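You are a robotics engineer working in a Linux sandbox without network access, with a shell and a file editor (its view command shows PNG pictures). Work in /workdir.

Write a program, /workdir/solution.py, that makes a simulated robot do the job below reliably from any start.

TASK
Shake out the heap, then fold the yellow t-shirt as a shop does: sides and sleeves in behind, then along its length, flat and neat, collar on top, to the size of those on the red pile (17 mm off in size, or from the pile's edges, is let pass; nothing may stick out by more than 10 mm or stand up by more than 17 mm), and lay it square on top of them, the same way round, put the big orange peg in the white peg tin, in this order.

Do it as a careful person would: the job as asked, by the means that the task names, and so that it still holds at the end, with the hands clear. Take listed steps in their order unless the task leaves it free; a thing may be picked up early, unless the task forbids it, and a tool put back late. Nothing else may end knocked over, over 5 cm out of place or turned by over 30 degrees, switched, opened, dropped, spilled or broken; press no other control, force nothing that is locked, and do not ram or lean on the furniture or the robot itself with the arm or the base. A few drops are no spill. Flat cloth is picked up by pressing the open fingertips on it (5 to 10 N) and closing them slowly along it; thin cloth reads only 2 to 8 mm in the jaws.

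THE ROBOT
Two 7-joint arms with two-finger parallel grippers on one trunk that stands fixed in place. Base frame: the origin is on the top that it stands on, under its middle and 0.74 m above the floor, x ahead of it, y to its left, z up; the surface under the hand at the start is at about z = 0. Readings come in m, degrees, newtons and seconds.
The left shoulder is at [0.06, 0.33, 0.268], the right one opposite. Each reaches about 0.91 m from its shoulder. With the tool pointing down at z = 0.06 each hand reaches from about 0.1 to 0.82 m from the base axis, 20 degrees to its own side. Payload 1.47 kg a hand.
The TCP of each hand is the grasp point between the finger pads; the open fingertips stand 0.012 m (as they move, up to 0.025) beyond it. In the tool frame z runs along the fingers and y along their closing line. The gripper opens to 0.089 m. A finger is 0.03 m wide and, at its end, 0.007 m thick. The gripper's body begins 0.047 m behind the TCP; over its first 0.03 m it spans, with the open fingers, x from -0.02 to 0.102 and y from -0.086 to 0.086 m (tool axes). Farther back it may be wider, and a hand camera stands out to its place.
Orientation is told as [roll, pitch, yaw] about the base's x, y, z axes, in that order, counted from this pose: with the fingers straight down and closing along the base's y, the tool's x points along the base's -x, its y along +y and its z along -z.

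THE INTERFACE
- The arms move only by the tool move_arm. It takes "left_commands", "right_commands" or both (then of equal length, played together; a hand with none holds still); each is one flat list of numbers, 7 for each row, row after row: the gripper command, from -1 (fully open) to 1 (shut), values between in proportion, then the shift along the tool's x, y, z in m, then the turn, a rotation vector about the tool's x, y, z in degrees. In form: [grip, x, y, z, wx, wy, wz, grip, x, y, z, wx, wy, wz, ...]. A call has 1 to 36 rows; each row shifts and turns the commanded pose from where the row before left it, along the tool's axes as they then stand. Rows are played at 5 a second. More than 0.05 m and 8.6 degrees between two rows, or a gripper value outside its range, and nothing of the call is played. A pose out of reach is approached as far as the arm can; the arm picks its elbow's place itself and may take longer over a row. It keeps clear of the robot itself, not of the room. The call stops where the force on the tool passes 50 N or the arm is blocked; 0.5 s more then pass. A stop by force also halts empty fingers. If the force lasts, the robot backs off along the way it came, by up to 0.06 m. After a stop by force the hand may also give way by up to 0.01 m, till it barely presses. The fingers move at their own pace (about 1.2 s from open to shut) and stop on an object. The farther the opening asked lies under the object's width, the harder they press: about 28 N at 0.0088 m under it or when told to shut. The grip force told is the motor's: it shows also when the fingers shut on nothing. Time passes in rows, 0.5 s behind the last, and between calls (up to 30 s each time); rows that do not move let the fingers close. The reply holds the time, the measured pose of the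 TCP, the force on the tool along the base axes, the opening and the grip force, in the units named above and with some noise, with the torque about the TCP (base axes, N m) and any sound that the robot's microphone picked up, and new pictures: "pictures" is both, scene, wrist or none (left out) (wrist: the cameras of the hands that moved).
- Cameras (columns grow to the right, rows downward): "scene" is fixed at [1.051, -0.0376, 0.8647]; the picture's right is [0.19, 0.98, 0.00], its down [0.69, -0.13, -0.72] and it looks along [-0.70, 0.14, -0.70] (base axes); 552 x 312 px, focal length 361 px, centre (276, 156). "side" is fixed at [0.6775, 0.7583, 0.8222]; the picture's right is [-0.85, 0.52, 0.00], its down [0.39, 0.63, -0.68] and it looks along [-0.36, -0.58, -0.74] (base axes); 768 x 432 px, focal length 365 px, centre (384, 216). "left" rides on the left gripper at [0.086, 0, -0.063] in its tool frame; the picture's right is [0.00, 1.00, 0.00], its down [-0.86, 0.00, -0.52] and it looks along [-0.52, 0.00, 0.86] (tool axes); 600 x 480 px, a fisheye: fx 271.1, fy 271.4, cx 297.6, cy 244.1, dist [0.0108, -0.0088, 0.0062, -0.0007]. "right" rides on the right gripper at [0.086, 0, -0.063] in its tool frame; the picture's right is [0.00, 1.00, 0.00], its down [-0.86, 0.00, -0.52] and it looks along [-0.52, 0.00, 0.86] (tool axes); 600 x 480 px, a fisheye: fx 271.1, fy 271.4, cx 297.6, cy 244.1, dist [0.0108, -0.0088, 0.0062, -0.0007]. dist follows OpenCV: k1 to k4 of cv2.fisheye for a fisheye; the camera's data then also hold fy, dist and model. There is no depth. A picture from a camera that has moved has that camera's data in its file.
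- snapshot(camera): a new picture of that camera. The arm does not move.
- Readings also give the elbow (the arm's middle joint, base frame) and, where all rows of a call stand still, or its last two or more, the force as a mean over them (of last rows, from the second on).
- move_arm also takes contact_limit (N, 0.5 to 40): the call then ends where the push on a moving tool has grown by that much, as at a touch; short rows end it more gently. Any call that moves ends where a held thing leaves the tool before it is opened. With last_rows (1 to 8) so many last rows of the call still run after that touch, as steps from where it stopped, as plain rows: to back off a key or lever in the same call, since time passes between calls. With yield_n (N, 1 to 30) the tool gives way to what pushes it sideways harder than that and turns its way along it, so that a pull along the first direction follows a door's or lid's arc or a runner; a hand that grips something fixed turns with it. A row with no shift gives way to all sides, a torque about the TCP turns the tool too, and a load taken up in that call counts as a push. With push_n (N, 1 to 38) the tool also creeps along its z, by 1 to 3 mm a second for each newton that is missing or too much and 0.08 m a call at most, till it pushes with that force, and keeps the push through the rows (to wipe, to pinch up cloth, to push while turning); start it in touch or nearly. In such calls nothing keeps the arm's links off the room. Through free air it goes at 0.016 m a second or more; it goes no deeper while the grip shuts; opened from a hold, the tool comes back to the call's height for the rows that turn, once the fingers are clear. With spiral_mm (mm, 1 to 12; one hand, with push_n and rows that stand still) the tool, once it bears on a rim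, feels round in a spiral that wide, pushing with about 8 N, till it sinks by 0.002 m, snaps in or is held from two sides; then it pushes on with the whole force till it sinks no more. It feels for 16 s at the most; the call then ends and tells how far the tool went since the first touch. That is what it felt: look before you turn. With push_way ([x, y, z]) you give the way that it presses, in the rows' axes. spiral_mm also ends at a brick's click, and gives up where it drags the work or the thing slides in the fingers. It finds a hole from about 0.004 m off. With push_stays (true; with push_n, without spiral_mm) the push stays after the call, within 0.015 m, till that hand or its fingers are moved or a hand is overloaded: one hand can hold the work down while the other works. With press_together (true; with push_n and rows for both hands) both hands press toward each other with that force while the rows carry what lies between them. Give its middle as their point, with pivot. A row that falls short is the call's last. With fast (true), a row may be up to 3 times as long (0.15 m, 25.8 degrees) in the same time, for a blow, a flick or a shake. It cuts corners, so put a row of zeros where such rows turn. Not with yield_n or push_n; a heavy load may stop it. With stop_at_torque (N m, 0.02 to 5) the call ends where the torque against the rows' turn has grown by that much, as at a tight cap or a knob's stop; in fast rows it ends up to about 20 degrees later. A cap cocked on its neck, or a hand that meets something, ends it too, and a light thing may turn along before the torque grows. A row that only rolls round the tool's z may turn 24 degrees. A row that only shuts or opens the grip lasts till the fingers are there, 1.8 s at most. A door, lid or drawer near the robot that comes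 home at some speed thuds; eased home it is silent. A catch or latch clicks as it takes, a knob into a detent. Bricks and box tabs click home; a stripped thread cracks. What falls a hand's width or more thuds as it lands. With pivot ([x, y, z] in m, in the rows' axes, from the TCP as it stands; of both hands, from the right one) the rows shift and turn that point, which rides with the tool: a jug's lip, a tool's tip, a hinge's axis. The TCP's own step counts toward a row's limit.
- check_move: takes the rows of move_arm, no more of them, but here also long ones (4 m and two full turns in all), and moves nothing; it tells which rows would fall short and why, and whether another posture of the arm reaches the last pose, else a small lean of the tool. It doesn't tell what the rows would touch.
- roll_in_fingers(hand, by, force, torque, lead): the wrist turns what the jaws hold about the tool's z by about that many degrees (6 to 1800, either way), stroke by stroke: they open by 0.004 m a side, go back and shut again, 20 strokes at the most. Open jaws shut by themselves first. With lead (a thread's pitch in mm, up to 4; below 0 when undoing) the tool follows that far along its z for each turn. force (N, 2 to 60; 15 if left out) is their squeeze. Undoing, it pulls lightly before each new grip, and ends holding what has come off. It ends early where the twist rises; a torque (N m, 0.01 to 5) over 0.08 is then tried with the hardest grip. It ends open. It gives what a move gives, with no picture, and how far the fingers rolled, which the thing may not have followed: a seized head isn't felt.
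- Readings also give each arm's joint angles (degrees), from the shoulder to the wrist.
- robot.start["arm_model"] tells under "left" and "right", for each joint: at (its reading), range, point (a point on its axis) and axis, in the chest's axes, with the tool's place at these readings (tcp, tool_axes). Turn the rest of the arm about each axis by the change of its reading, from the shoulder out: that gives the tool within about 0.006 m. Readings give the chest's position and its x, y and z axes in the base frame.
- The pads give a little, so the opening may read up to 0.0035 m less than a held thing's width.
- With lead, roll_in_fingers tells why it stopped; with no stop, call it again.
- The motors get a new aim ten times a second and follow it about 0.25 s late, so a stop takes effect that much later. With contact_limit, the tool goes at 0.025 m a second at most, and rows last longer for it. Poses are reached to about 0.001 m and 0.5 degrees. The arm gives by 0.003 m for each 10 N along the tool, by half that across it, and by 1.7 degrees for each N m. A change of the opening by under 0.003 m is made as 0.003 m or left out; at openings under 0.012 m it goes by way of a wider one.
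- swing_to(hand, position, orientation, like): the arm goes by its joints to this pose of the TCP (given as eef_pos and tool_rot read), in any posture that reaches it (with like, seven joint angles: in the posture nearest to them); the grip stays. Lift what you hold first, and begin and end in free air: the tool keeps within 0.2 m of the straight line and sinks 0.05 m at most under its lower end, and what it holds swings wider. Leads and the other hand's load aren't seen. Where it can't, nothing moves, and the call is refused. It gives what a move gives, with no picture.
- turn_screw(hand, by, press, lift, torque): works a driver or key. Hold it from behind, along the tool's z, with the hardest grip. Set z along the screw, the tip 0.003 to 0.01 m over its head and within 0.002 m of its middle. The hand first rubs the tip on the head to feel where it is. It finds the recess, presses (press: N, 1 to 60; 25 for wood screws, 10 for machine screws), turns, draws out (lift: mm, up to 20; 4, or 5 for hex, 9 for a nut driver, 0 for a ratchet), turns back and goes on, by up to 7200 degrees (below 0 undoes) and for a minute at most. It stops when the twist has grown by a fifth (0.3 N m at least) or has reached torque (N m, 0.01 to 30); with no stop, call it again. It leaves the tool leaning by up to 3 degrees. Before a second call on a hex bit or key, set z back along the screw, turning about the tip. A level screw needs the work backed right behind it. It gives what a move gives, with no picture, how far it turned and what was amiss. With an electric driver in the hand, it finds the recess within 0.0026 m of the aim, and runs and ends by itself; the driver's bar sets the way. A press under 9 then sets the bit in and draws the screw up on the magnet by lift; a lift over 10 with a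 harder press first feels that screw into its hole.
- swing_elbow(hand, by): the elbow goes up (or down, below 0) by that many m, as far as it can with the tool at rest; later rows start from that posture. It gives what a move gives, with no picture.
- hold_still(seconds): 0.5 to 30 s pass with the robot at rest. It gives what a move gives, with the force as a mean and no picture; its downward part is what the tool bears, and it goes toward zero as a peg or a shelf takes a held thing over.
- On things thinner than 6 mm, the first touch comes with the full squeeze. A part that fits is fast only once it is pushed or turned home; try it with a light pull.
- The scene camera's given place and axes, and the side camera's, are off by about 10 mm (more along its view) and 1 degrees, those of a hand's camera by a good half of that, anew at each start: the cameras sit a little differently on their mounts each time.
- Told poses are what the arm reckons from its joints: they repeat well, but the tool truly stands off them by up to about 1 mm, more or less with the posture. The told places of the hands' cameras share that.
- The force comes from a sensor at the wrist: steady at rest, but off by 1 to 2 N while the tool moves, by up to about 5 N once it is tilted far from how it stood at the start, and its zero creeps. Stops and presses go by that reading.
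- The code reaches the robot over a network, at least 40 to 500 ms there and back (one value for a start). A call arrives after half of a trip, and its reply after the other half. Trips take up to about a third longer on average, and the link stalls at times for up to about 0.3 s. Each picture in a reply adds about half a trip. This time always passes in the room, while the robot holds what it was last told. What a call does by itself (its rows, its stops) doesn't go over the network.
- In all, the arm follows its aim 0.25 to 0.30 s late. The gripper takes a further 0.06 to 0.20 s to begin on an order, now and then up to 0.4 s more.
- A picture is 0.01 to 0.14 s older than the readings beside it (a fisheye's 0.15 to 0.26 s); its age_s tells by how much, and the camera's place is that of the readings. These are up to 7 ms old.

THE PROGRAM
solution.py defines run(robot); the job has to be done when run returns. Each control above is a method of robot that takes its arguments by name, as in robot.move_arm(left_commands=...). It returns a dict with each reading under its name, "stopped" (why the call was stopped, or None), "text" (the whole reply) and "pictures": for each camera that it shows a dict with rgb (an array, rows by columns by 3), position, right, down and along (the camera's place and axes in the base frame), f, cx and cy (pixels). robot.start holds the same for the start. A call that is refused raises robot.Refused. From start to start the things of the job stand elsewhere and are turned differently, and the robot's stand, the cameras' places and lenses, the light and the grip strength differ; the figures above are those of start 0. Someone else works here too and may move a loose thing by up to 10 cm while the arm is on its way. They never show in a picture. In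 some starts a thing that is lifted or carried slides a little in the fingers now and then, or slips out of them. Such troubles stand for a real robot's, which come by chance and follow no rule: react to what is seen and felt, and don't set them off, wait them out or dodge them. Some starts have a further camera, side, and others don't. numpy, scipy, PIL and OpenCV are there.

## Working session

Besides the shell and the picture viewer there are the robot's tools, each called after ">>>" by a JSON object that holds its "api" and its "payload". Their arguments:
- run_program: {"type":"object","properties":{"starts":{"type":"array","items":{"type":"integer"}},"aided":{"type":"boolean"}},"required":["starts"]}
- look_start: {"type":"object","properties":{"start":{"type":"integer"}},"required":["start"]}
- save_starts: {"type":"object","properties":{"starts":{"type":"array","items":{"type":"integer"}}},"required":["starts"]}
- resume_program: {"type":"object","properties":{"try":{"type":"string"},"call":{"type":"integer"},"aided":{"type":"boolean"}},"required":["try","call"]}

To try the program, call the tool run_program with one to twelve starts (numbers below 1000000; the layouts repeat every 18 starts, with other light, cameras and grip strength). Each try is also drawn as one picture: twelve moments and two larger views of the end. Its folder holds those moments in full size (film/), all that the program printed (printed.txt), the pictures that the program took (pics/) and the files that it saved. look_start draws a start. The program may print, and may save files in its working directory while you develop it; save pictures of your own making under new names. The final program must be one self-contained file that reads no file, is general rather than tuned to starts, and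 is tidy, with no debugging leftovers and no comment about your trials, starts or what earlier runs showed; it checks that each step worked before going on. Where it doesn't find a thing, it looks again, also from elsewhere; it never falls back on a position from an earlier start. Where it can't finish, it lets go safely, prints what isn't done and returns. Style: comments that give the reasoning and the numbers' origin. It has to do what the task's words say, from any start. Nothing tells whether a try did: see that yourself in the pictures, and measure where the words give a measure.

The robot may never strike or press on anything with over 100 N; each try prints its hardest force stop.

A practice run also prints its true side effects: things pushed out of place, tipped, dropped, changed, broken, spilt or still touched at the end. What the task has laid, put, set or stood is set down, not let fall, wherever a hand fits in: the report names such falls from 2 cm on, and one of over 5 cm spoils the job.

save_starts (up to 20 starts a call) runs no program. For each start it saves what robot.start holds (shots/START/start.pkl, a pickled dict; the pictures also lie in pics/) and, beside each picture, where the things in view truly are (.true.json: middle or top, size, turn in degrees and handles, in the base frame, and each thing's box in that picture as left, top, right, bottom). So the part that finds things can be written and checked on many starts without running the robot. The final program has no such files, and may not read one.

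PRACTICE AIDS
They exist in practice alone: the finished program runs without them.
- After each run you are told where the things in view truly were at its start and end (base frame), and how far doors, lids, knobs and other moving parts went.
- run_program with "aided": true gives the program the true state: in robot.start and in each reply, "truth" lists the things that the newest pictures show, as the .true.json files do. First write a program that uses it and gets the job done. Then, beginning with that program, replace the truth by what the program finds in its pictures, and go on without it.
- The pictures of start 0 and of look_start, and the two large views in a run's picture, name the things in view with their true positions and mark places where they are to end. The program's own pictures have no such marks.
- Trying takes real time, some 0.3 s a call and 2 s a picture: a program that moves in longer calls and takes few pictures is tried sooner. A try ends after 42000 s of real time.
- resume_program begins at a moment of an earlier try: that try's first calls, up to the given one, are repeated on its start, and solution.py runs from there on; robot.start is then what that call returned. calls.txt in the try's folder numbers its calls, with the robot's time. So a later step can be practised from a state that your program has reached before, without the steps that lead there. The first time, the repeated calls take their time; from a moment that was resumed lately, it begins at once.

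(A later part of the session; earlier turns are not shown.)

>>> {"api": "run_program", "payload": {"starts": [5,12,17,1,9,19,27,4,10,13,16,8], "aided": true}}

```text
start 5: the program ran to its end; ended at 152 s after 69 calls; force stops 0; side effects: none; picture: runs/021_start5/film.png
truly, at the start (base frame, m): yellow t-shirt middle [0.596, 0.315, 0.032], its own corners (two of the hem, then the upper outer ends) [[0.518, 0.305, 0.001], [0.589, 0.318, 0.001], [0.653, 0.221, 0.001], [0.536, 0.388, 0.001]], the middle of its top edge [0.682, 0.299, 0.005], 21% lying open; big orange peg middle [0.311, -0.439, 0.008], turned 1.0 degrees; white peg tin top [0.341, -0.543, 0.004], turned 21.0 degrees
truly, at the end (base frame, m): yellow t-shirt middle [0.596, 0.315, 0.032], its own corners (two of the hem, then the upper outer ends) [[0.518, 0.305, 0.001], [0.589, 0.318, 0.001], [0.653, 0.221, 0.001], [0.536, 0.388, 0.001]], the middle of its top edge [0.682, 0.299, 0.005], 21% lying open; big orange peg middle [0.311, -0.439, 0.008], turned 1.0 degrees; white peg tin top [0.341, -0.543, 0.004], turned 21.0 degrees; folded red t-shirt middle [0.32, 0.402, 0.031], turned -95.0 degrees; folded red t-shirt middle [0.314, 0.408, 0.01], turned -98.0 degrees
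0.036 [(0, -0.0002, 0.2), (10, 0.0025, 0.4), (20, 0.0049, 0.2), (30, 0.0073, 0.3), (-15, 0.0036, 0.1)]
0 [(0, -0.0005, 0.0), (10, 0.0021, 0.2), (20, 0.005, 0.4), (30, 0.0071, 0.7), (-15, 0.0034, 0.6)]
sideL [(-0.2, (0.0009), [0.0, -7.0]), (-0.3, (0.002), [-0.0, -7.0])]
sideR [(-0.2, (0.0015), [-0.0, 7.0]), (2.6, (0.0004), [0.0, 7.0])]
collar [(0.0, (0.0018), [7.0, 0.0]), (-0.2, (0.0012), [7.0, -0.0])]
collar [(-0.3, (0.0028), [7.0, 0.0]), (-0.3, (0.0015), [7.0, 0.0])]
carry [(0.1, (0.0043), [17.0, -0.0]), (-0.3, (0.0037), [17.0, -0.0])]
relay [(-0.1, (0.0942), [9.0, 5.0]), (0.0, (0.0947), [10.0, 5.0])]
real 314 calls 69

start 12: the program ran to its end; ended at 70 s after 30 calls; force stops 1, the hardest at 55 N; side effects: none; picture: runs/021_start12/film.png
truly, at the start (base frame, m): yellow t-shirt middle [0.559, 0.18, 0.032], its own corners (two of the hem, then the upper outer ends) [[0.48, 0.173, 0.001], [0.552, 0.184, 0.001], [0.612, 0.083, 0.001], [0.501, 0.255, 0.001]], the middle of its top edge [0.643, 0.161, 0.005], 21% lying open; big orange peg middle [0.259, -0.538, 0.008], turned -23.0 degrees; white peg tin top [0.297, -0.671, 0.004], turned -124.0 degrees; white peg tin middle [0.297, -0.671, 0.03], turned -34.0 degrees; orange hand towel middle [0.79, -0.148, 0.573], its own corners [[0.786, 0.001, 0.428], [0.772, -0.292, 0.423], [0.793, -0.296, 0.432], [0.798, 0.001, 0.427]], 5% lying open; folded red t-shirt middle [0.301, 0.196, 0.031], turned -77.0 degrees; folded red t-shirt middle [0.293, 0.2, 0.01], turned -79.0 degrees
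truly, at the end (base frame, m): yellow t-shirt middle [0.559, 0.18, 0.032], its own corners (two of the hem, then the upper outer ends) [[0.48, 0.173, 0.001], [0.552, 0.184, 0.001], [0.612, 0.083, 0.001], [0.501, 0.255, 0.001]], the middle of its top edge [0.643, 0.161, 0.005], 21% lying open; big orange peg middle [0.259, -0.538, 0.008], turned -23.0 degrees; white peg tin top [0.297, -0.671, 0.004], turned -124.0 degrees; folded red t-shirt middle [0.301, 0.196, 0.031], turned -77.0 degrees; folded red t-shirt middle [0.293, 0.2, 0.01], turned -79.0 degrees
sideL [(0.4, (0.0006), [-0.0, -7.0]), (1.9, (0.0006), [-0.0, -7.0])]
sideR [(4.1, (0.0091), [36.0, -3.0]), (1.7, (0.0003), [-0.0, 7.0])]
collar [(0.5, (0.0054), [7.0, -20.0]), (6.8, (0.0054), [7.0, -20.0])]
collar [(7.3, (0.0054), [7.0, -20.0]), (9.6, (0.0054), [7.0, -20.0])]
carry stopped in row 11 (right hand): the force on the tool passed its limit at 55 N (the readin
relay [(0.1, (0.0946), [10.0, 0.0]), (0.5, (0.0951), [10.0, 0.0])]
real 160 calls 30

start 17: the program ran to its end; ended at 65 s after 28 calls; force stops 0; side effects: none; picture: runs/021_start17/film.png
truly, at the start (base frame, m): yellow t-shirt middle [0.557, 0.663, 0.032], its own corners (two of the hem, then the upper outer ends) [[0.479, 0.651, 0.001], [0.55, 0.666, 0.001], [0.616, 0.57, 0.001], [0.495, 0.734, 0.001]], the middle of its top edge [0.643, 0.649, 0.005], 20% lying open; big orange peg middle [0.257, -0.135, 0.008], turned -9.0 degrees; white peg tin top [0.315, -0.302, 0.004], turned -172.0 degrees; folded red t-shirt middle [0.289, 0.621, 0.031], turned -61.0 degrees; folded red t-shirt middle [0.281, 0.623, 0.01], turned -64.0 degrees; teal swim shorts middle [0.545, -0.271, 0.031], its own corners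 (two of the hem, then the upper outer ends) [[0.502, -0.239, 0.001], [0.531, -0.351, 0.001], [0.578, -0.313, 0.004], [0.599, -0.278, 0.001]], the middle of its top edge [0.655, -0.294, 0.02], 24% lying open
truly, at the end (base frame, m): yellow t-shirt middle [0.557, 0.663, 0.032], its own corners (two of the hem, then the upper outer ends) [[0.479, 0.651, 0.001], [0.55, 0.666, 0.001], [0.616, 0.57, 0.001], [0.495, 0.734, 0.001]], the middle of its top edge [0.643, 0.649, 0.005], 20% lying open; big orange peg middle [0.257, -0.135, 0.008], turned -9.0 degrees; white peg tin top [0.315, -0.302, 0.004], turned -172.0 degrees; folded red t-shirt middle [0.289, 0.621, 0.031], turned -61.0 degrees; folded red t-shirt middle [0.281, 0.623, 0.01], turned -64.0 degrees
sideL [(0.2, (0.0009), [-0.0, -7.0]), (4.4, (0.0082), [31.0, 2.0])]
sideR [(0.9, (0.0003), [0.0, 7.0]), (0.3, (0.0005), [-0.0, 7.0])]
collar [(8.1, (0.0051), [7.0, 20.0]), (7.7, (0.0053), [7.0, 20.0])]
collar [(0.8, (0.0042), [7.0, 15.0]), (0.9, (0.0043), [7.0, 15.0])]
carry [(0.6, (0.0043), [17.0, 0.0]), (0.0, (0.003), [17.0, -0.0])]
relay [(0.5, (0.0954), [10.0, 0.0]), (0.1, (0.0946), [10.0, 0.0])]
real 146 calls 28

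start 1: the program ran to its end; ended at 76 s after 23 calls; force stops 0; side effects: none; picture: runs/021_start1/film.png
truly, at the start (base frame, m): yellow t-shirt middle [0.58, 0.581, 0.032], its own corners (two of the hem, then the upper outer ends) [[0.502, 0.573, 0.001], [0.574, 0.585, 0.001], [0.635, 0.486, 0.001], [0.521, 0.655, 0.001]], the middle of its top edge [0.665, 0.563, 0.005], 20% lying open; big orange peg middle [0.297, -0.254, 0.008], turned -26.0 degrees; white peg tin top [0.372, -0.382, 0.004], turned -163.0 degrees; folded red t-shirt middle [0.329, 0.521, 0.031], turned -66.0 degrees; white peg tin middle [0.372, -0.382, 0.03], turned -73.0 degrees; folded red t-shirt middle [0.321, 0.523, 0.01], turned -68.0 degrees
truly, at the end (base frame, m): yellow t-shirt middle [0.58, 0.581, 0.032], its own corners (two of the hem, then the upper outer ends) [[0.502, 0.573, 0.001], [0.574, 0.585, 0.001], [0.635, 0.486, 0.001], [0.521, 0.655, 0.001]], the middle of its top edge [0.665, 0.563, 0.005], 20% lying open; big orange peg middle [0.373, -0.38, 0.012], turned -88.0 degrees; white peg tin top [0.373, -0.382, 0.004], turned -163.0 degrees; white peg tin middle [0.373, -0.382, 0.03], turned -73.0 degrees; teal swim shorts middle [0.595, -0.37, 0.031], its own corners (two of the hem, then the upper outer ends) [[0.552, -0.339, 0.001], [0.582, -0.451, 0.001], [0.628, -0.412, 0.004], [0.649, -0.378, 0.001]], the middle of its top edge [0.705, -0.394, 0.02], 24% lying open; folded red t-shirt middle [0.329, 0.521, 0.031], turned -66.0 degrees; folded red t-shirt middle [0.321, 0.523, 0.01], turned -68.0 degrees
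True 75
real 254 calls 23

start 9: the program ran to its end; ended at 66 s after 24 calls; force stops 0; side effects: none; picture: runs/021_start9/film.png
truly, at the start (base frame, m): yellow t-shirt middle [0.605, 0.409, 0.032], its own corners (two of the hem, then the upper outer ends) [[0.526, 0.404, 0.001], [0.598, 0.413, 0.001], [0.655, 0.311, 0.001], [0.55, 0.486, 0.001]], the middle of its top edge [0.689, 0.387, 0.005], 21% lying open; big orange peg middle [0.301, -0.406, 0.008], turned -10.0 degrees; white peg tin top [0.366, -0.536, 0.004], turned 156.0 degrees; folded red t-shirt middle [0.294, 0.398, 0.031], turned -77.0 degrees; folded red t-shirt middle [0.287, 0.402, 0.01], turned -80.0 degrees; white peg tin middle [0.366, -0.536, 0.03], turned -114.0 degrees; teal swim shorts middle [0.595, -0.521, 0.031], its own corners (two of the hem, then the upper outer ends) [[0.552, -0.489, 0.001], [0.581, -0.601, 0.001], [0.628, -0.563, 0.004], [0.648, -0.529, 0.001]], the middle of its top edge [0.705, -0.544, 0.02], 24% lying open
truly, at the end (base frame, m): yellow t-shirt middle [0.605, 0.409, 0.032], its own corners (two of the hem, then the upper outer ends) [[0.526, 0.404, 0.001], [0.598, 0.413, 0.001], [0.655, 0.311, 0.001], [0.55, 0.486, 0.001]], the middle of its top edge [0.689, 0.387, 0.005], 21% lying open; big orange peg middle [0.365, -0.536, 0.012], turned -92.0 degrees; white peg tin top [0.366, -0.536, 0.004], turned 156.0 degrees; white peg tin middle [0.366, -0.536, 0.03], turned -114.0 degrees; folded red t-shirt middle [0.294, 0.398, 0.031], turned -77.0 degrees; folded red t-shirt middle [0.287, 0.402, 0.01], turned -80.0 degrees; teal swim shorts middle [0.595, -0.521, 0.031], its own corners (two of the hem, then the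 upper outer ends) [[0.552, -0.489, 0.001], [0.581, -0.601, 0.001], [0.628, -0.563, 0.004], [0.648, -0.529, 0.001]], the middle of its top edge [0.705, -0.544, 0.02], 24% lying open
True 66
real 184 calls 24

start 19: the program ran to its end; ended at 66 s after 23 calls; force stops 0; side effects: none; picture: runs/021_start19/film.png
truly, at the start (base frame, m): yellow t-shirt middle [0.581, 0.581, 0.032], its own corners (two of the hem, then the upper outer ends) [[0.502, 0.572, 0.001], [0.574, 0.585, 0.001], [0.635, 0.485, 0.001], [0.522, 0.655, 0.001]], the middle of its top edge [0.666, 0.563, 0.005], 20% lying open; big orange peg middle [0.297, -0.254, 0.008], turned -26.0 degrees; white peg tin top [0.372, -0.382, 0.004], turned -163.0 degrees; folded red t-shirt middle [0.329, 0.52, 0.031], turned -66.0 degrees; folded red t-shirt middle [0.321, 0.523, 0.01], turned -68.0 degrees; white peg tin middle [0.372, -0.382, 0.03], turned -73.0 degrees; teal swim shorts middle [0.595, -0.371, 0.031], its own corners (two of the hem, then the upper outer ends) [[0.552, -0.339, 0.001], [0.581, -0.451, 0.001], [0.628, -0.413, 0.004], [0.649, -0.379, 0.001]], the middle of its top edge [0.705, -0.394, 0.02], 24% lying open
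truly, at the end (base frame, m): yellow t-shirt middle [0.581, 0.581, 0.032], its own corners (two of the hem, then the upper outer ends) [[0.502, 0.572, 0.001], [0.574, 0.585, 0.001], [0.635, 0.485, 0.001], [0.522, 0.655, 0.001]], the middle of its top edge [0.666, 0.563, 0.005], 20% lying open; big orange peg middle [0.372, -0.381, 0.012], turned -88.0 degrees; white peg tin top [0.372, -0.382, 0.004], turned -163.0 degrees; white peg tin middle [0.372, -0.382, 0.03], turned -73.0 degrees; teal swim shorts middle [0.595, -0.371, 0.031], its own corners (two of the hem, then the upper outer ends) [[0.552, -0.339, 0.001], [0.581, -0.451, 0.001], [0.628, -0.413, 0.004], [0.649, -0.379, 0.001]], the middle of its top edge [0.705, -0.394, 0.02], 24% lying open; folded red t-shirt middle [0.329, 0.52, 0.031], turned -66.0 degrees; folded red t-shirt middle [0.321, 0.523, 0.01], turned -68.0 degrees
True 66
real 248 calls 23

start 27: the program ran to its end; ended at 69 s after 24 calls; force stops 0; side effects: none; picture: runs/021_start27/film.png
truly, at the start (base frame, m): yellow t-shirt middle [0.605, 0.409, 0.032], its own corners (two of the hem, then the upper outer ends) [[0.526, 0.404, 0.001], [0.598, 0.413, 0.001], [0.655, 0.311, 0.001], [0.55, 0.486, 0.001]], the middle of its top edge [0.689, 0.387, 0.005], 21% lying open; big orange peg middle [0.301, -0.406, 0.008], turned -10.0 degrees; white peg tin top [0.366, -0.536, 0.004], turned 156.0 degrees; folded red t-shirt middle [0.294, 0.398, 0.031], turned -77.0 degrees; folded red t-shirt middle [0.287, 0.402, 0.01], turned -80.0 degrees
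truly, at the end (base frame, m): yellow t-shirt middle [0.605, 0.409, 0.032], its own corners (two of the hem, then the upper outer ends) [[0.526, 0.404, 0.001], [0.598, 0.413, 0.001], [0.655, 0.311, 0.001], [0.55, 0.486, 0.001]], the middle of its top edge [0.689, 0.387, 0.005], 21% lying open; big orange peg middle [0.367, -0.535, 0.012], turned -88.0 degrees; white peg tin top [0.367, -0.537, 0.004], turned 156.0 degrees; white peg tin middle [0.367, -0.537, 0.03], turned -114.0 degrees; folded red t-shirt middle [0.294, 0.398, 0.031], turned -77.0 degrees; folded red t-shirt middle [0.287, 0.402, 0.01], turned -80.0 degrees; teal swim shorts middle [0.595, -0.521, 0.031], its own corners (two of the hem, then the upper outer ends) [[0.552, -0.489, 0.001], [0.581, -0.601, 0.001], [0.628, -0.563, 0.004], [0.648, -0.529, 0.001]], the middle of its top edge [0.705, -0.544, 0.02], 24% lying open
True 69
real 178 calls 24

start 4: the program ran to its end; ended at 63 s after 23 calls; force stops 0; side effects: none; picture: runs/021_start4/film.png
truly, at the start (base frame, m): yellow t-shirt middle [0.595, 0.464, 0.032], its own corners (two of the hem, then the upper outer ends) [[0.517, 0.479, 0.001], [0.59, 0.469, 0.001], [0.619, 0.356, 0.001], [0.561, 0.552, 0.001]], the middle of its top edge [0.671, 0.422, 0.005], 20% lying open; big orange peg middle [0.309, -0.285, 0.008], turned -2.0 degrees; white peg tin top [0.42, -0.354, 0.004], turned -151.0 degrees; white peg tin middle [0.42, -0.354, 0.03], turned -61.0 degrees; folded red t-shirt middle [0.304, 0.53, 0.031], turned -102.0 degrees; folded red t-shirt middle [0.299, 0.537, 0.01], turned -105.0 degrees
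truly, at the end (base frame, m): yellow t-shirt middle [0.595, 0.464, 0.032], its own corners (two of the hem, then the upper outer ends) [[0.517, 0.479, 0.001], [0.59, 0.469, 0.001], [0.619, 0.356, 0.001], [0.561, 0.552, 0.001]], the middle of its top edge [0.671, 0.422, 0.005], 20% lying open; big orange peg middle [0.421, -0.353, 0.012], turned -90.0 degrees; white peg tin top [0.421, -0.355, 0.004], turned -151.0 degrees; white peg tin middle [0.421, -0.355, 0.03], turned -61.0 degrees; teal swim shorts middle [0.595, -0.371, 0.031], its own corners (two of the hem, then the upper outer ends) [[0.552, -0.339, 0.001], [0.581, -0.451, 0.001], [0.628, -0.413, 0.004], [0.649, -0.379, 0.001]], the middle of its top edge [0.705, -0.394, 0.02], 24% lying open; folded red t-shirt middle [0.304, 0.53, 0.031], turned -102.0 degrees; folded red t-shirt middle [0.299, 0.537, 0.01], turned -105.0 degrees
True 63
real 242 calls 23

start 10: the program ran to its end; ended at 66 s after 23 calls; force stops 0; side effects: none; picture: runs/021_start10/film.png
truly, at the start (base frame, m): yellow t-shirt middle [0.442, 0.661, 0.032], its own corners (two of the hem, then the upper outer ends) [[0.364, 0.646, 0.001], [0.435, 0.663, 0.001], [0.503, 0.569, 0.001], [0.378, 0.73, 0.001]], the middle of its top edge [0.528, 0.649, 0.005], 20% lying open; big orange peg middle [0.155, -0.18, 0.008], turned -3.0 degrees; white peg tin top [0.266, -0.276, 0.004], turned 161.0 degrees; folded red t-shirt middle [0.167, 0.646, 0.031], turned -90.0 degrees; folded red t-shirt middle [0.161, 0.651, 0.01], turned -92.0 degrees; teal swim shorts middle [0.445, -0.27, 0.031], its own corners (two of the hem, then the upper outer ends) [[0.402, -0.239, 0.001], [0.432, -0.351, 0.001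], [0.478, -0.312, 0.004], [0.499, -0.278, 0.001]], the middle of its top edge [0.555, -0.294, 0.02], 24% lying open; white peg tin middle [0.266, -0.276, 0.03], turned -109.0 degrees; orange hand towel middle [0.69, 0.253, 0.573], its own corners [[0.686, 0.402, 0.428], [0.672, 0.108, 0.423], [0.693, 0.104, 0.432], [0.698, 0.401, 0.427]], 5% lying open
truly, at the end (base frame, m): yellow t-shirt middle [0.442, 0.661, 0.032], its own corners (two of the hem, then the upper outer ends) [[0.364, 0.646, 0.001], [0.435, 0.663, 0.001], [0.503, 0.569, 0.001], [0.378, 0.73, 0.001]], the middle of its top edge [0.528, 0.649, 0.005], 20% lying open; big orange peg middle [0.269, -0.273, 0.012], turned -90.0 degrees; white peg tin top [0.267, -0.275, 0.004], turned 161.0 degrees; white peg tin middle [0.267, -0.275, 0.03], turned -109.0 degrees; teal swim shorts middle [0.445, -0.27, 0.031], its own corners (two of the hem, then the upper outer ends) [[0.402, -0.239, 0.001], [0.432, -0.351, 0.001], [0.478, -0.312, 0.004], [0.499, -0.278, 0.001]], the middle of its top edge [0.555, -0.294, 0.02], 24% lying open; folded red t-shirt middle [0.167, 0.646, 0.031], turned -90.0 degrees; folded red t-shirt middle [0.161, 0.651, 0.01], turned -92.0 degrees
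True 66
real 250 calls 23

start 13: the program ran to its end; ended at 69 s after 26 calls; force stops 0; side effects: none; picture: runs/021_start13/film.png
truly, at the start (base frame, m): yellow t-shirt middle [0.541, 0.174, 0.032], its own corners (two of the hem, then the upper outer ends) [[0.462, 0.185, 0.001], [0.535, 0.179, 0.001], [0.57, 0.068, 0.001], [0.502, 0.26, 0.001]], the middle of its top edge [0.619, 0.136, 0.005], 21% lying open; big orange peg middle [0.248, -0.556, 0.008], turned 19.0 degrees; white peg tin top [0.294, -0.683, 0.004], turned -70.0 degrees; white peg tin middle [0.294, -0.683, 0.03], turned 20.0 degrees; folded red t-shirt middle [0.291, 0.216, 0.031], turned -102.0 degrees; folded red t-shirt middle [0.286, 0.222, 0.01], turned -105.0 degrees
truly, at the end (base frame, m): yellow t-shirt middle [0.541, 0.174, 0.032], its own corners (two of the hem, then the upper outer ends) [[0.462, 0.185, 0.001], [0.535, 0.179, 0.001], [0.57, 0.068, 0.001], [0.502, 0.26, 0.001]], the middle of its top edge [0.619, 0.136, 0.005], 21% lying open; big orange peg middle [0.293, -0.682, 0.012], turned -92.0 degrees; white peg tin top [0.294, -0.683, 0.004], turned -70.0 degrees; white peg tin middle [0.294, -0.683, 0.03], turned 20.0 degrees; folded red t-shirt middle [0.291, 0.216, 0.031], turned -102.0 degrees; folded red t-shirt middle [0.286, 0.222, 0.01], turned -105.0 degrees; teal swim shorts middle [0.545, -0.671, 0.031], its own corners (two of the hem, then the upper outer ends) [[0.502, -0.639, 0.001], [0.531, -0.751, 0.001], [0.578, -0.713, 0.004], [0.598, -0.678, 0.001]], the middle of its top edge [0.655, -0.694, 0.02], 24% lying open
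True 68
real 253 calls 26

start 16: the program ran to its end; ended at 68 s after 25 calls; force stops 0; side effects: none; picture: runs/021_start16/film.png
truly, at the start (base frame, m): yellow t-shirt middle [0.605, 0.315, 0.032], its own corners (two of the hem, then the upper outer ends) [[0.527, 0.329, 0.001], [0.599, 0.32, 0.001], [0.631, 0.208, 0.001], [0.569, 0.403, 0.001]], the middle of its top edge [0.682, 0.275, 0.005], 21% lying open; big orange peg middle [0.296, -0.533, 0.008], turned -4.0 degrees; white peg tin top [0.433, -0.628, 0.004], turned -176.0 degrees; white peg tin middle [0.433, -0.628, 0.03], turned -86.0 degrees; orange hand towel middle [0.84, -0.097, 0.573], its own corners [[0.836, 0.052, 0.428], [0.822, -0.242, 0.423], [0.843, -0.246, 0.432], [0.848, 0.051, 0.427]], 5% lying open
truly, at the end (base frame, m): yellow t-shirt middle [0.605, 0.315, 0.032], its own corners (two of the hem, then the upper outer ends) [[0.527, 0.329, 0.001], [0.599, 0.32, 0.001], [0.631, 0.208, 0.001], [0.569, 0.403, 0.001]], the middle of its top edge [0.682, 0.275, 0.005], 21% lying open; big orange peg middle [0.434, -0.624, 0.012], turned -92.0 degrees; white peg tin top [0.434, -0.628, 0.004], turned -176.0 degrees; white peg tin middle [0.434, -0.628, 0.03], turned -86.0 degrees; folded red t-shirt middle [0.317, 0.299, 0.031], turned -89.0 degrees; teal swim shorts middle [0.595, -0.62, 0.031], its own corners (two of the hem, then the upper outer ends) [[0.552, -0.589, 0.001], [0.582, -0.701, 0.001], [0.628, -0.662, 0.004], [0.649, -0.628, 0.001]], the middle of its top edge [0.705, -0.644, 0.02], 24% lying open; folded red t-shirt middle [0.311, 0.305, 0.01], turned -91.0 degrees
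True 68
real 251 calls 25

start 8: the program ran to its end; ended at 70 s after 24 calls; force stops 0; side effects: none; picture: runs/021_start8/film.png
truly, at the start (base frame, m): yellow t-shirt middle [0.582, 0.424, 0.032], its own corners (two of the hem, then the upper outer ends) [[0.502, 0.422, 0.001], [0.575, 0.428, 0.001], [0.627, 0.324, 0.001], [0.529, 0.503, 0.001]], the middle of its top edge [0.664, 0.398, 0.005], 21% lying open; big orange peg middle [0.311, -0.376, 0.008], turned 3.0 degrees; white peg tin top [0.398, -0.558, 0.004], turned -179.0 degrees; folded red t-shirt middle [0.35, 0.328, 0.031], turned -106.0 degrees; folded red t-shirt middle [0.346, 0.335, 0.01], turned -108.0 degrees; white peg tin middle [0.398, -0.558, 0.03], turned -89.0 degrees
truly, at the end (base frame, m): yellow t-shirt middle [0.582, 0.424, 0.032], its own corners (two of the hem, then the upper outer ends) [[0.502, 0.422, 0.001], [0.575, 0.428, 0.001], [0.627, 0.324, 0.001], [0.529, 0.503, 0.001]], the middle of its top edge [0.664, 0.398, 0.005], 21% lying open; big orange peg middle [0.396, -0.557, 0.012], turned -93.0 degrees; white peg tin top [0.397, -0.558, 0.004], turned -180.0 degrees; white peg tin middle [0.397, -0.558, 0.03], turned -90.0 degrees; folded red t-shirt middle [0.35, 0.328, 0.031], turned -106.0 degrees; folded red t-shirt middle [0.346, 0.335, 0.01], turned -108.0 degrees; teal swim shorts middle [0.595, -0.521, 0.031], its own corners (two of the hem, then the upper outer ends) [[0.552, -0.489, 0.001], [0.581, -0.601, 0.001], [0.628, -0.563, 0.004], [0.648, -0.529, 0.001]], the middle of its top edge [0.705, -0.544, 0.02], 24% lying open
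True 70
real 181 calls 24
```

```bash
cd /workdir && ls && wc -l src/*.py && cat src/p1_motion.py
```

```text
__pycache__
base.py
exp
job.py
old
pics
runs
shots
solution.py
src
start0
tools
view
vis.py
   52 src/dev.py
  304 src/p1_motion.py
  405 src/p2_vision.py
  594 src/p3_job.py
 1355 total
"""Shake out a heaped t-shirt, fold it as a shop does, lay it on the red pile, put the peg in its tin.

Only the two hand cameras are used, since washing hangs in front of the fixed one. Lengths are in m and
angles in degrees, in the base frame, where the table top is z = 0.
"""
import contextlib
import itertools

import cv2
import numpy as np
from scipy import ndimage
from scipy.spatial import cKDTree
from scipy.spatial.transform import Rotation

UP = np.array([0.0, 0.0, 1.0])
BOTH = ("left", "right")
SIDE = {"left": 1, "right": -1}
SIDES = np.array([1.0, -1.0])


class Setback(Exception):
    """A step did not come off. The hands let go, and the work goes on from a new look."""


def unit(v):
    return v / (np.linalg.norm(v, axis=-1, keepdims=True) + 1e-12)


def flat(v):
    """Points or directions of two or three numbers, laid into the table's plane."""
    v = np.asarray(v, float)
    return np.concatenate([v[..., :2], np.zeros(v.shape[:-1] + (1,))], axis=-1)


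def heading(angle):
    angle = np.radians(angle)
    return np.stack([np.cos(angle), np.sin(angle), 0 * angle], axis=-1)


def azimuth(v):
    return np.degrees(np.arctan2(v[..., 1], v[..., 0]))


def wrap(angle, period=360):
    return (angle + period / 2) % period - period / 2


def column(values):
    """One number for each hand, shaped so that it scales one vector for each hand."""
    return np.reshape(values, (-1, 1))


# ---------------------------------------------------------------------------------------------------------
# Moving. A pose is seven numbers: the place of the shut fingertips, the yaw (the azimuth of the hand's camera
# side), the lean (a level vector, as long as the angle by which the fingers point that way), and the gap.
# ---------------------------------------------------------------------------------------------------------

OPEN = 0.089          # the widest gap of the fingers
TIP_HALF_WIDTH = 0.006  # the fingers taper from 0.03 m to this at their ends
TIP = 0.0245          # shut fingertips stand this far beyond the TCP
WRIST = 0.27          # from the TCP back to the wrist, by the arm's model
WRIST_OFFSET = 0.076  # the model's sideways step from the wrist to the forearm
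SPAN = (0.145, 0.638)  # from shoulder to forearm's end, a little inside what the elbow's range allows
WRIST_TURN = 160      # the last joint turns 170 degrees either way from the arm's azimuth; 10 are kept in hand
ROW_SHIFT, ROW_TURN = 0.049, 8.5
ROWS_A_CALL = 14
SHOULDER = {hand: np.array([0.06, 0.33 * SIDE[hand], 0.268]) for hand in BOTH}
HAND_DOWN = np.diag([-1.0, 1.0, -1.0])  # the tool's axes at roll, pitch and yaw 0


def tip_rise(gap):
    """How much higher than shut ones the fingertips stand at this gap: they swing on links of 0.055 m."""
    return TIP + 0.030 - np.sqrt(0.055 ** 2 - (gap / 2 - 0.009) ** 2)


def tool_axes(yaw, lean):
    upright = np.column_stack([heading(yaw), np.cross(-UP, heading(yaw)), -UP])
    return Rotation.from_rotvec(np.cross(-UP, lean), degrees=True).as_matrix() @ upright


def span(hand, tip, lean):
    """How far the arm is stretched, from the shoulder to the forearm's end, when the fingertips are at `tip`."""
    fingers = tool_axes(0.0, lean)[:, 2]
    wrist = tip - (TIP + WRIST) * fingers - SHOULDER[hand]
    along = wrist @ fingers
    return np.hypot(np.linalg.norm(wrist - along * fingers) - WRIST_OFFSET, along)


def tool_frame(hand, pose):
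    """The TCP and the axes for a pose; the hand leans out or in as far as it must to reach it."""
    tip, lean = pose[:3], flat(pose[4:6])
    outward = unit(flat(tip - SHOULDER[hand]))
    for _ in range(100):
        stretch = span(hand, tip, lean)
        if SPAN[0] < stretch < SPAN[1]:
            break
        lean = lean + outward * (0.5 if stretch >= SPAN[1] else -0.5)
    axes = tool_axes(pose[3], lean)
    return tip - TIP * axes[:, 2], axes


def stance(hand, edge, inward):
    """The line along which to pinch an edge, and the lean that it takes to reach it.

    A lean along that line would lift one finger off the table, so the hand leans square to it, and the line
    is turned by up to 30 degrees if that helps. The pinch starts 3 and ends 7 degrees aslant by itself.
    """
    choices = itertools.product((0, -15, 15, -30, 30), range(-35, 36, 5))
    for skew, angle in sorted(choices, key=lambda choice: abs(choice[0]) / 2 + abs(choice[1])):
        line = heading(azimuth(inward) + skew)
        lean = angle * np.cross(UP, line)
        if all(SPAN[0] < span(hand, edge + line * inside, lean + line * aslant) < SPAN[1]
               for inside, aslant in ((0.006, 3), (0.02, 7))):
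            return line, lean
    return inward, 0 * UP


def row_between(old, new):
    """The shift and the turn, in the old frame's axes, that lead from one tool frame to the next."""
    turn = Rotation.from_matrix(old[1].T @ new[1]).as_rotvec(degrees=True)
    return old[1].T @ (new[0] - old[0]), turn


def within_turn(hand, place, yaw):
    """The nearest yaw that the last joint can give at this place."""
    arm = azimuth(place - SHOULDER[hand])
    return np.clip(yaw, arm - WRIST_TURN, arm + WRIST_TURN)


class Arms:
    """The robot with its newest readings."""

    def __init__(self, robot):
        self.robot = robot
        self.reading = dict(robot.start)
        self.gap = {hand: OPEN for hand in BOTH}
        self.lean = {hand: np.zeros(2) for hand in BOTH}  # as last asked for, without what reach added to it

    def call(self, control, **arguments):
        try:
            reply = getattr(self.robot, control)(**arguments)
        except self.robot.Refused as refusal:
            self.reading.update(self.robot.hold_still(seconds=0.5))
            raise Setback(f"the robot refused a move: {refusal}") from refusal
        self.reading.update(reply)
        return reply

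    def frame(self, hand):
        axes = Rotation.from_euler("xyz", self.reading[hand + "_tool_rot"], degrees=True).as_matrix()
        return np.array(self.reading[hand + "_eef_pos"], float), axes @ HAND_DOWN

    def pose(self, hand):
        tcp, axes = self.frame(hand)
        tip = tcp + TIP * axes[:, 2]
        lean = unit(flat(axes[:, 2])) * np.degrees(np.arccos(np.clip(-axes[2, 2], -1, 1)))
        upright = Rotation.from_rotvec(np.cross(UP, lean), degrees=True).as_matrix() @ axes
        arm = azimuth(tip - SHOULDER[hand])
        return np.r_[tip, arm + wrap(azimuth(upright[:, 0]) - arm), lean[:2], self.gap[hand]]

    def opening(self, hand):
        return self.reading[hand + "_opening"]

    def swing(self, hand, at, yaw, lean):
        """Goes by the joints into the plain elbow-up posture, from which the yaw has its whole range."""
        tcp, axes = tool_frame(hand, np.r_[at, yaw, lean[:2]])
        arm = azimuth(tcp - SHOULDER[hand])
        like = [-SIDE[hand] * arm, -25, 0, 130, 0, 85, SIDE[hand] * (yaw - arm)]
        self.call("swing_to", hand=hand, position=tcp.tolist(), like=[float(q) for q in like],
                  orientation=Rotation.from_matrix(axes @ HAND_DOWN).as_euler("xyz", degrees=True).tolist())

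    def raise_elbow(self, hand):
        """The elbow wanders sideways from move to move, and low down it soon is in the other joints' way."""
        if abs(np.prod(np.sin(np.radians(self.reading[hand + "_joint angles"][1:3])))) > 0.17:
            self.call("swing_elbow", hand=hand, by=0.3)

    def move(self, *hands):
        return Move(self, hands)


class Move:
    """A path for one hand, or for two in step. Each argument is one value for all of them or one for each."""

    def __init__(self, arms, hands):
        self.arms, self.hands = arms, hands
        self.lean = np.array([arms.lean[hand] for hand in hands])
        self.restart()

    def restart(self):
        self.poses = [np.array([self.arms.pose(hand) for hand in self.hands])]
        self.frames = [[self.arms.frame(hand) for hand in self.hands]]

    @property
    def tip(self):
        return self.poses[-1][:, :3]

    @property
    def yaw(self):
        return self.poses[-1][:, 3]

    def to(self, at=None, yaw=None, lean=None, gap=None, rows=1, step=ROW_SHIFT):
        """Goes straight to a pose, in as many rows as the limits of a row ask for."""
        start, goal = self.poses[-1].copy(), self.poses[-1].copy()
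        if at is not None:
            goal[:, :3] = at
        if yaw is not None:
            goal[:, 3] = yaw
        if lean is not None:
            self.lean[:] = lean[..., :2]
        if at is not None or lean is not None:
            goal[:, 4:6] = self.lean
        if gap is not None:
            start[:, 6] = goal[:, 6] = gap
        far = max(np.linalg.norm((goal - start)[:, :3], axis=1).max() / step,
                  np.abs(goal - start)[:, 3].max() / ROW_TURN)
        least = max(rows, int(np.ceil(far)))
        for rows in range(least, least + 40):
            poses = np.linspace(start, goal, rows + 1)[1:]
            frames = [[tool_frame(hand, pose) for hand, pose in zip(self.hands, row)] for row in poses]
            steps = [row_between(old, new) for before, after in zip([self.frames[-1]] + frames, frames)
                     for old, new in zip(before, after)]
            if all(np.linalg.norm(shift) <= max(step, ROW_SHIFT) and np.linalg.norm(turn) <= ROW_TURN
                   for shift, turn in steps):
                self.poses += list(poses)
                self.frames += frames
                return self
        raise Setback("a place is out of reach")

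    def by(self, shift, **options):
        return self.to(self.tip + shift, **options)

    def wait(self, rows=1):
        return self.to(rows=rows)

    def play(self, pictures="none", rows_a_call=ROWS_A_CALL, **options):
        """Plays the rows so far and returns the last reply; the path then goes on from where the hands are."""
        count = len(self.poses) - 1
        for part in np.array_split(np.arange(count), -(-count // rows_a_call)):
            commands = {}
            for k, hand in enumerate(self.hands):
                rows = [np.r_[(1 - 2 * self.poses[i + 1][k, 6] / OPEN,
                               *row_between(self.frames[i][k], self.frames[i + 1][k]))] for i in part]
                commands[hand + "_commands"] = np.concatenate(rows).tolist()
                self.arms.gap[hand], self.arms.lean[hand] = self.poses[part[-1] + 1][k, 6], self.lean[k].copy()
            reply = self.arms.call("move_arm", pictures=pictures if part[-1] == count - 1 else "none",
                                   **commands, **options)
            if reply["stopped"] and "contact_limit" in options:
                break
            short = max(np.linalg.norm(self.arms.frame(hand)[0] - frame[0])
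                        for hand, frame in zip(self.hands, self.frames[part[-1] + 1]))
            if reply["stopped"] or short > 0.02:
                raise Setback(reply["stopped"] or "a hand fell short of its place")
        self.restart()
        return reply

    def pinch(self, edge, inward, yaw, sideways, inside=0.024, above=0.06, heights=(0.0, 0.0)):
        """Takes a cloth's edge, one finger pressing it down at `inside` from the edge, the other beside it.

        The hand moves inward while it shuts: the inner finger stays put, and the outer one pushes the edge up
        against it. `heights` are the aims of the outer and the inner fingertip. The outer one has to skim the
        table, so that no layer slips under it, but pressed onto the bare wood it would jam as it slides.
        """
        rise = heights[1] - heights[0]
        tilt = column(np.radians(np.linalg.norm(sideways, axis=-1)))

        def lean(gap):
            return sideways + inward * np.degrees(np.arcsin(rise / (max(gap, 0.01 + 1.5 * rise) + 0.007)))

        def lower(gap):
            return (UP * np.cos(tilt) - unit(sideways) * np.sin(tilt)) * tip_rise(max(0.02, gap))

        gap = inside + 0.012
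        middle = edge + inward * (inside - gap / 2) + UP * (np.mean(heights) + TIP_HALF_WIDTH * np.sin(tilt))
        self.to(middle + UP * above, yaw, lean(gap), gap).to(middle + UP * (0.016 + rise))
        self.to(middle - lower(gap)).wait()
        rows = round(gap / 0.012)
        for done in np.arange(1, rows + 1) / rows:
            self.to(middle + inward * 0.4 * gap * done - lower(gap * (1 - done + 1 / rows)), None, lean(gap * (1 - done)), 0)
        return self.wait()

    def fold_over(self, end, lean=0, turn=0):
        """Carries pinched cloth over to `end` on a tent-shaped way, on which the flap never pulls at its fold."""
        start, yaw, first = self.tip.copy(), self.yaw.copy(), flat(self.lean)
        half = np.linalg.norm(flat(end - start), axis=1, keepdims=True) / 2
        rows = max(6, int(np.ceil(half.max() / 0.013)), int(np.abs(turn).max() / 7.5))
        for k in np.arange(1, rows + 1) / rows:
            s = (k + (1 - np.cos(np.pi * k)) / 2) / 2
            height = half * (0.375 * np.sqrt(max(0, 1 - (2 * s - 1) ** 2)) + 0.45 * (1 - abs(2 * s - 1)))
            self.to(start + (end - start) * s + UP * (height + 0.004 * (k < 1)), yaw + turn * k,
                    first * (1 - k) + unit(flat(start - end)) * lean * k)
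        return self

    def release(self, way, gap=0.03):
        """Opens, and strokes the bit that stood between the fingers flat along `way` before it rises."""
        dip = gap / 2 * np.sin(np.radians(np.linalg.norm(self.lean, axis=1)))  # of a leaning hand's lower finger
        self.by(UP * column(dip), gap=gap).by(way * 0.012 + UP * 0.003).by(way * 0.012 + UP * 0.008)
        return self.by(way * 0.006 + UP * 0.02).by(UP * 0.045)

    def check_hold(self):
        """Shut fingers read 0 when empty and at least 2 mm on cloth."""
        for hand in self.hands:
            if self.arms.opening(hand) < 0.001:
                raise Setback(f"the {hand} hand holds nothing")
        return self
```

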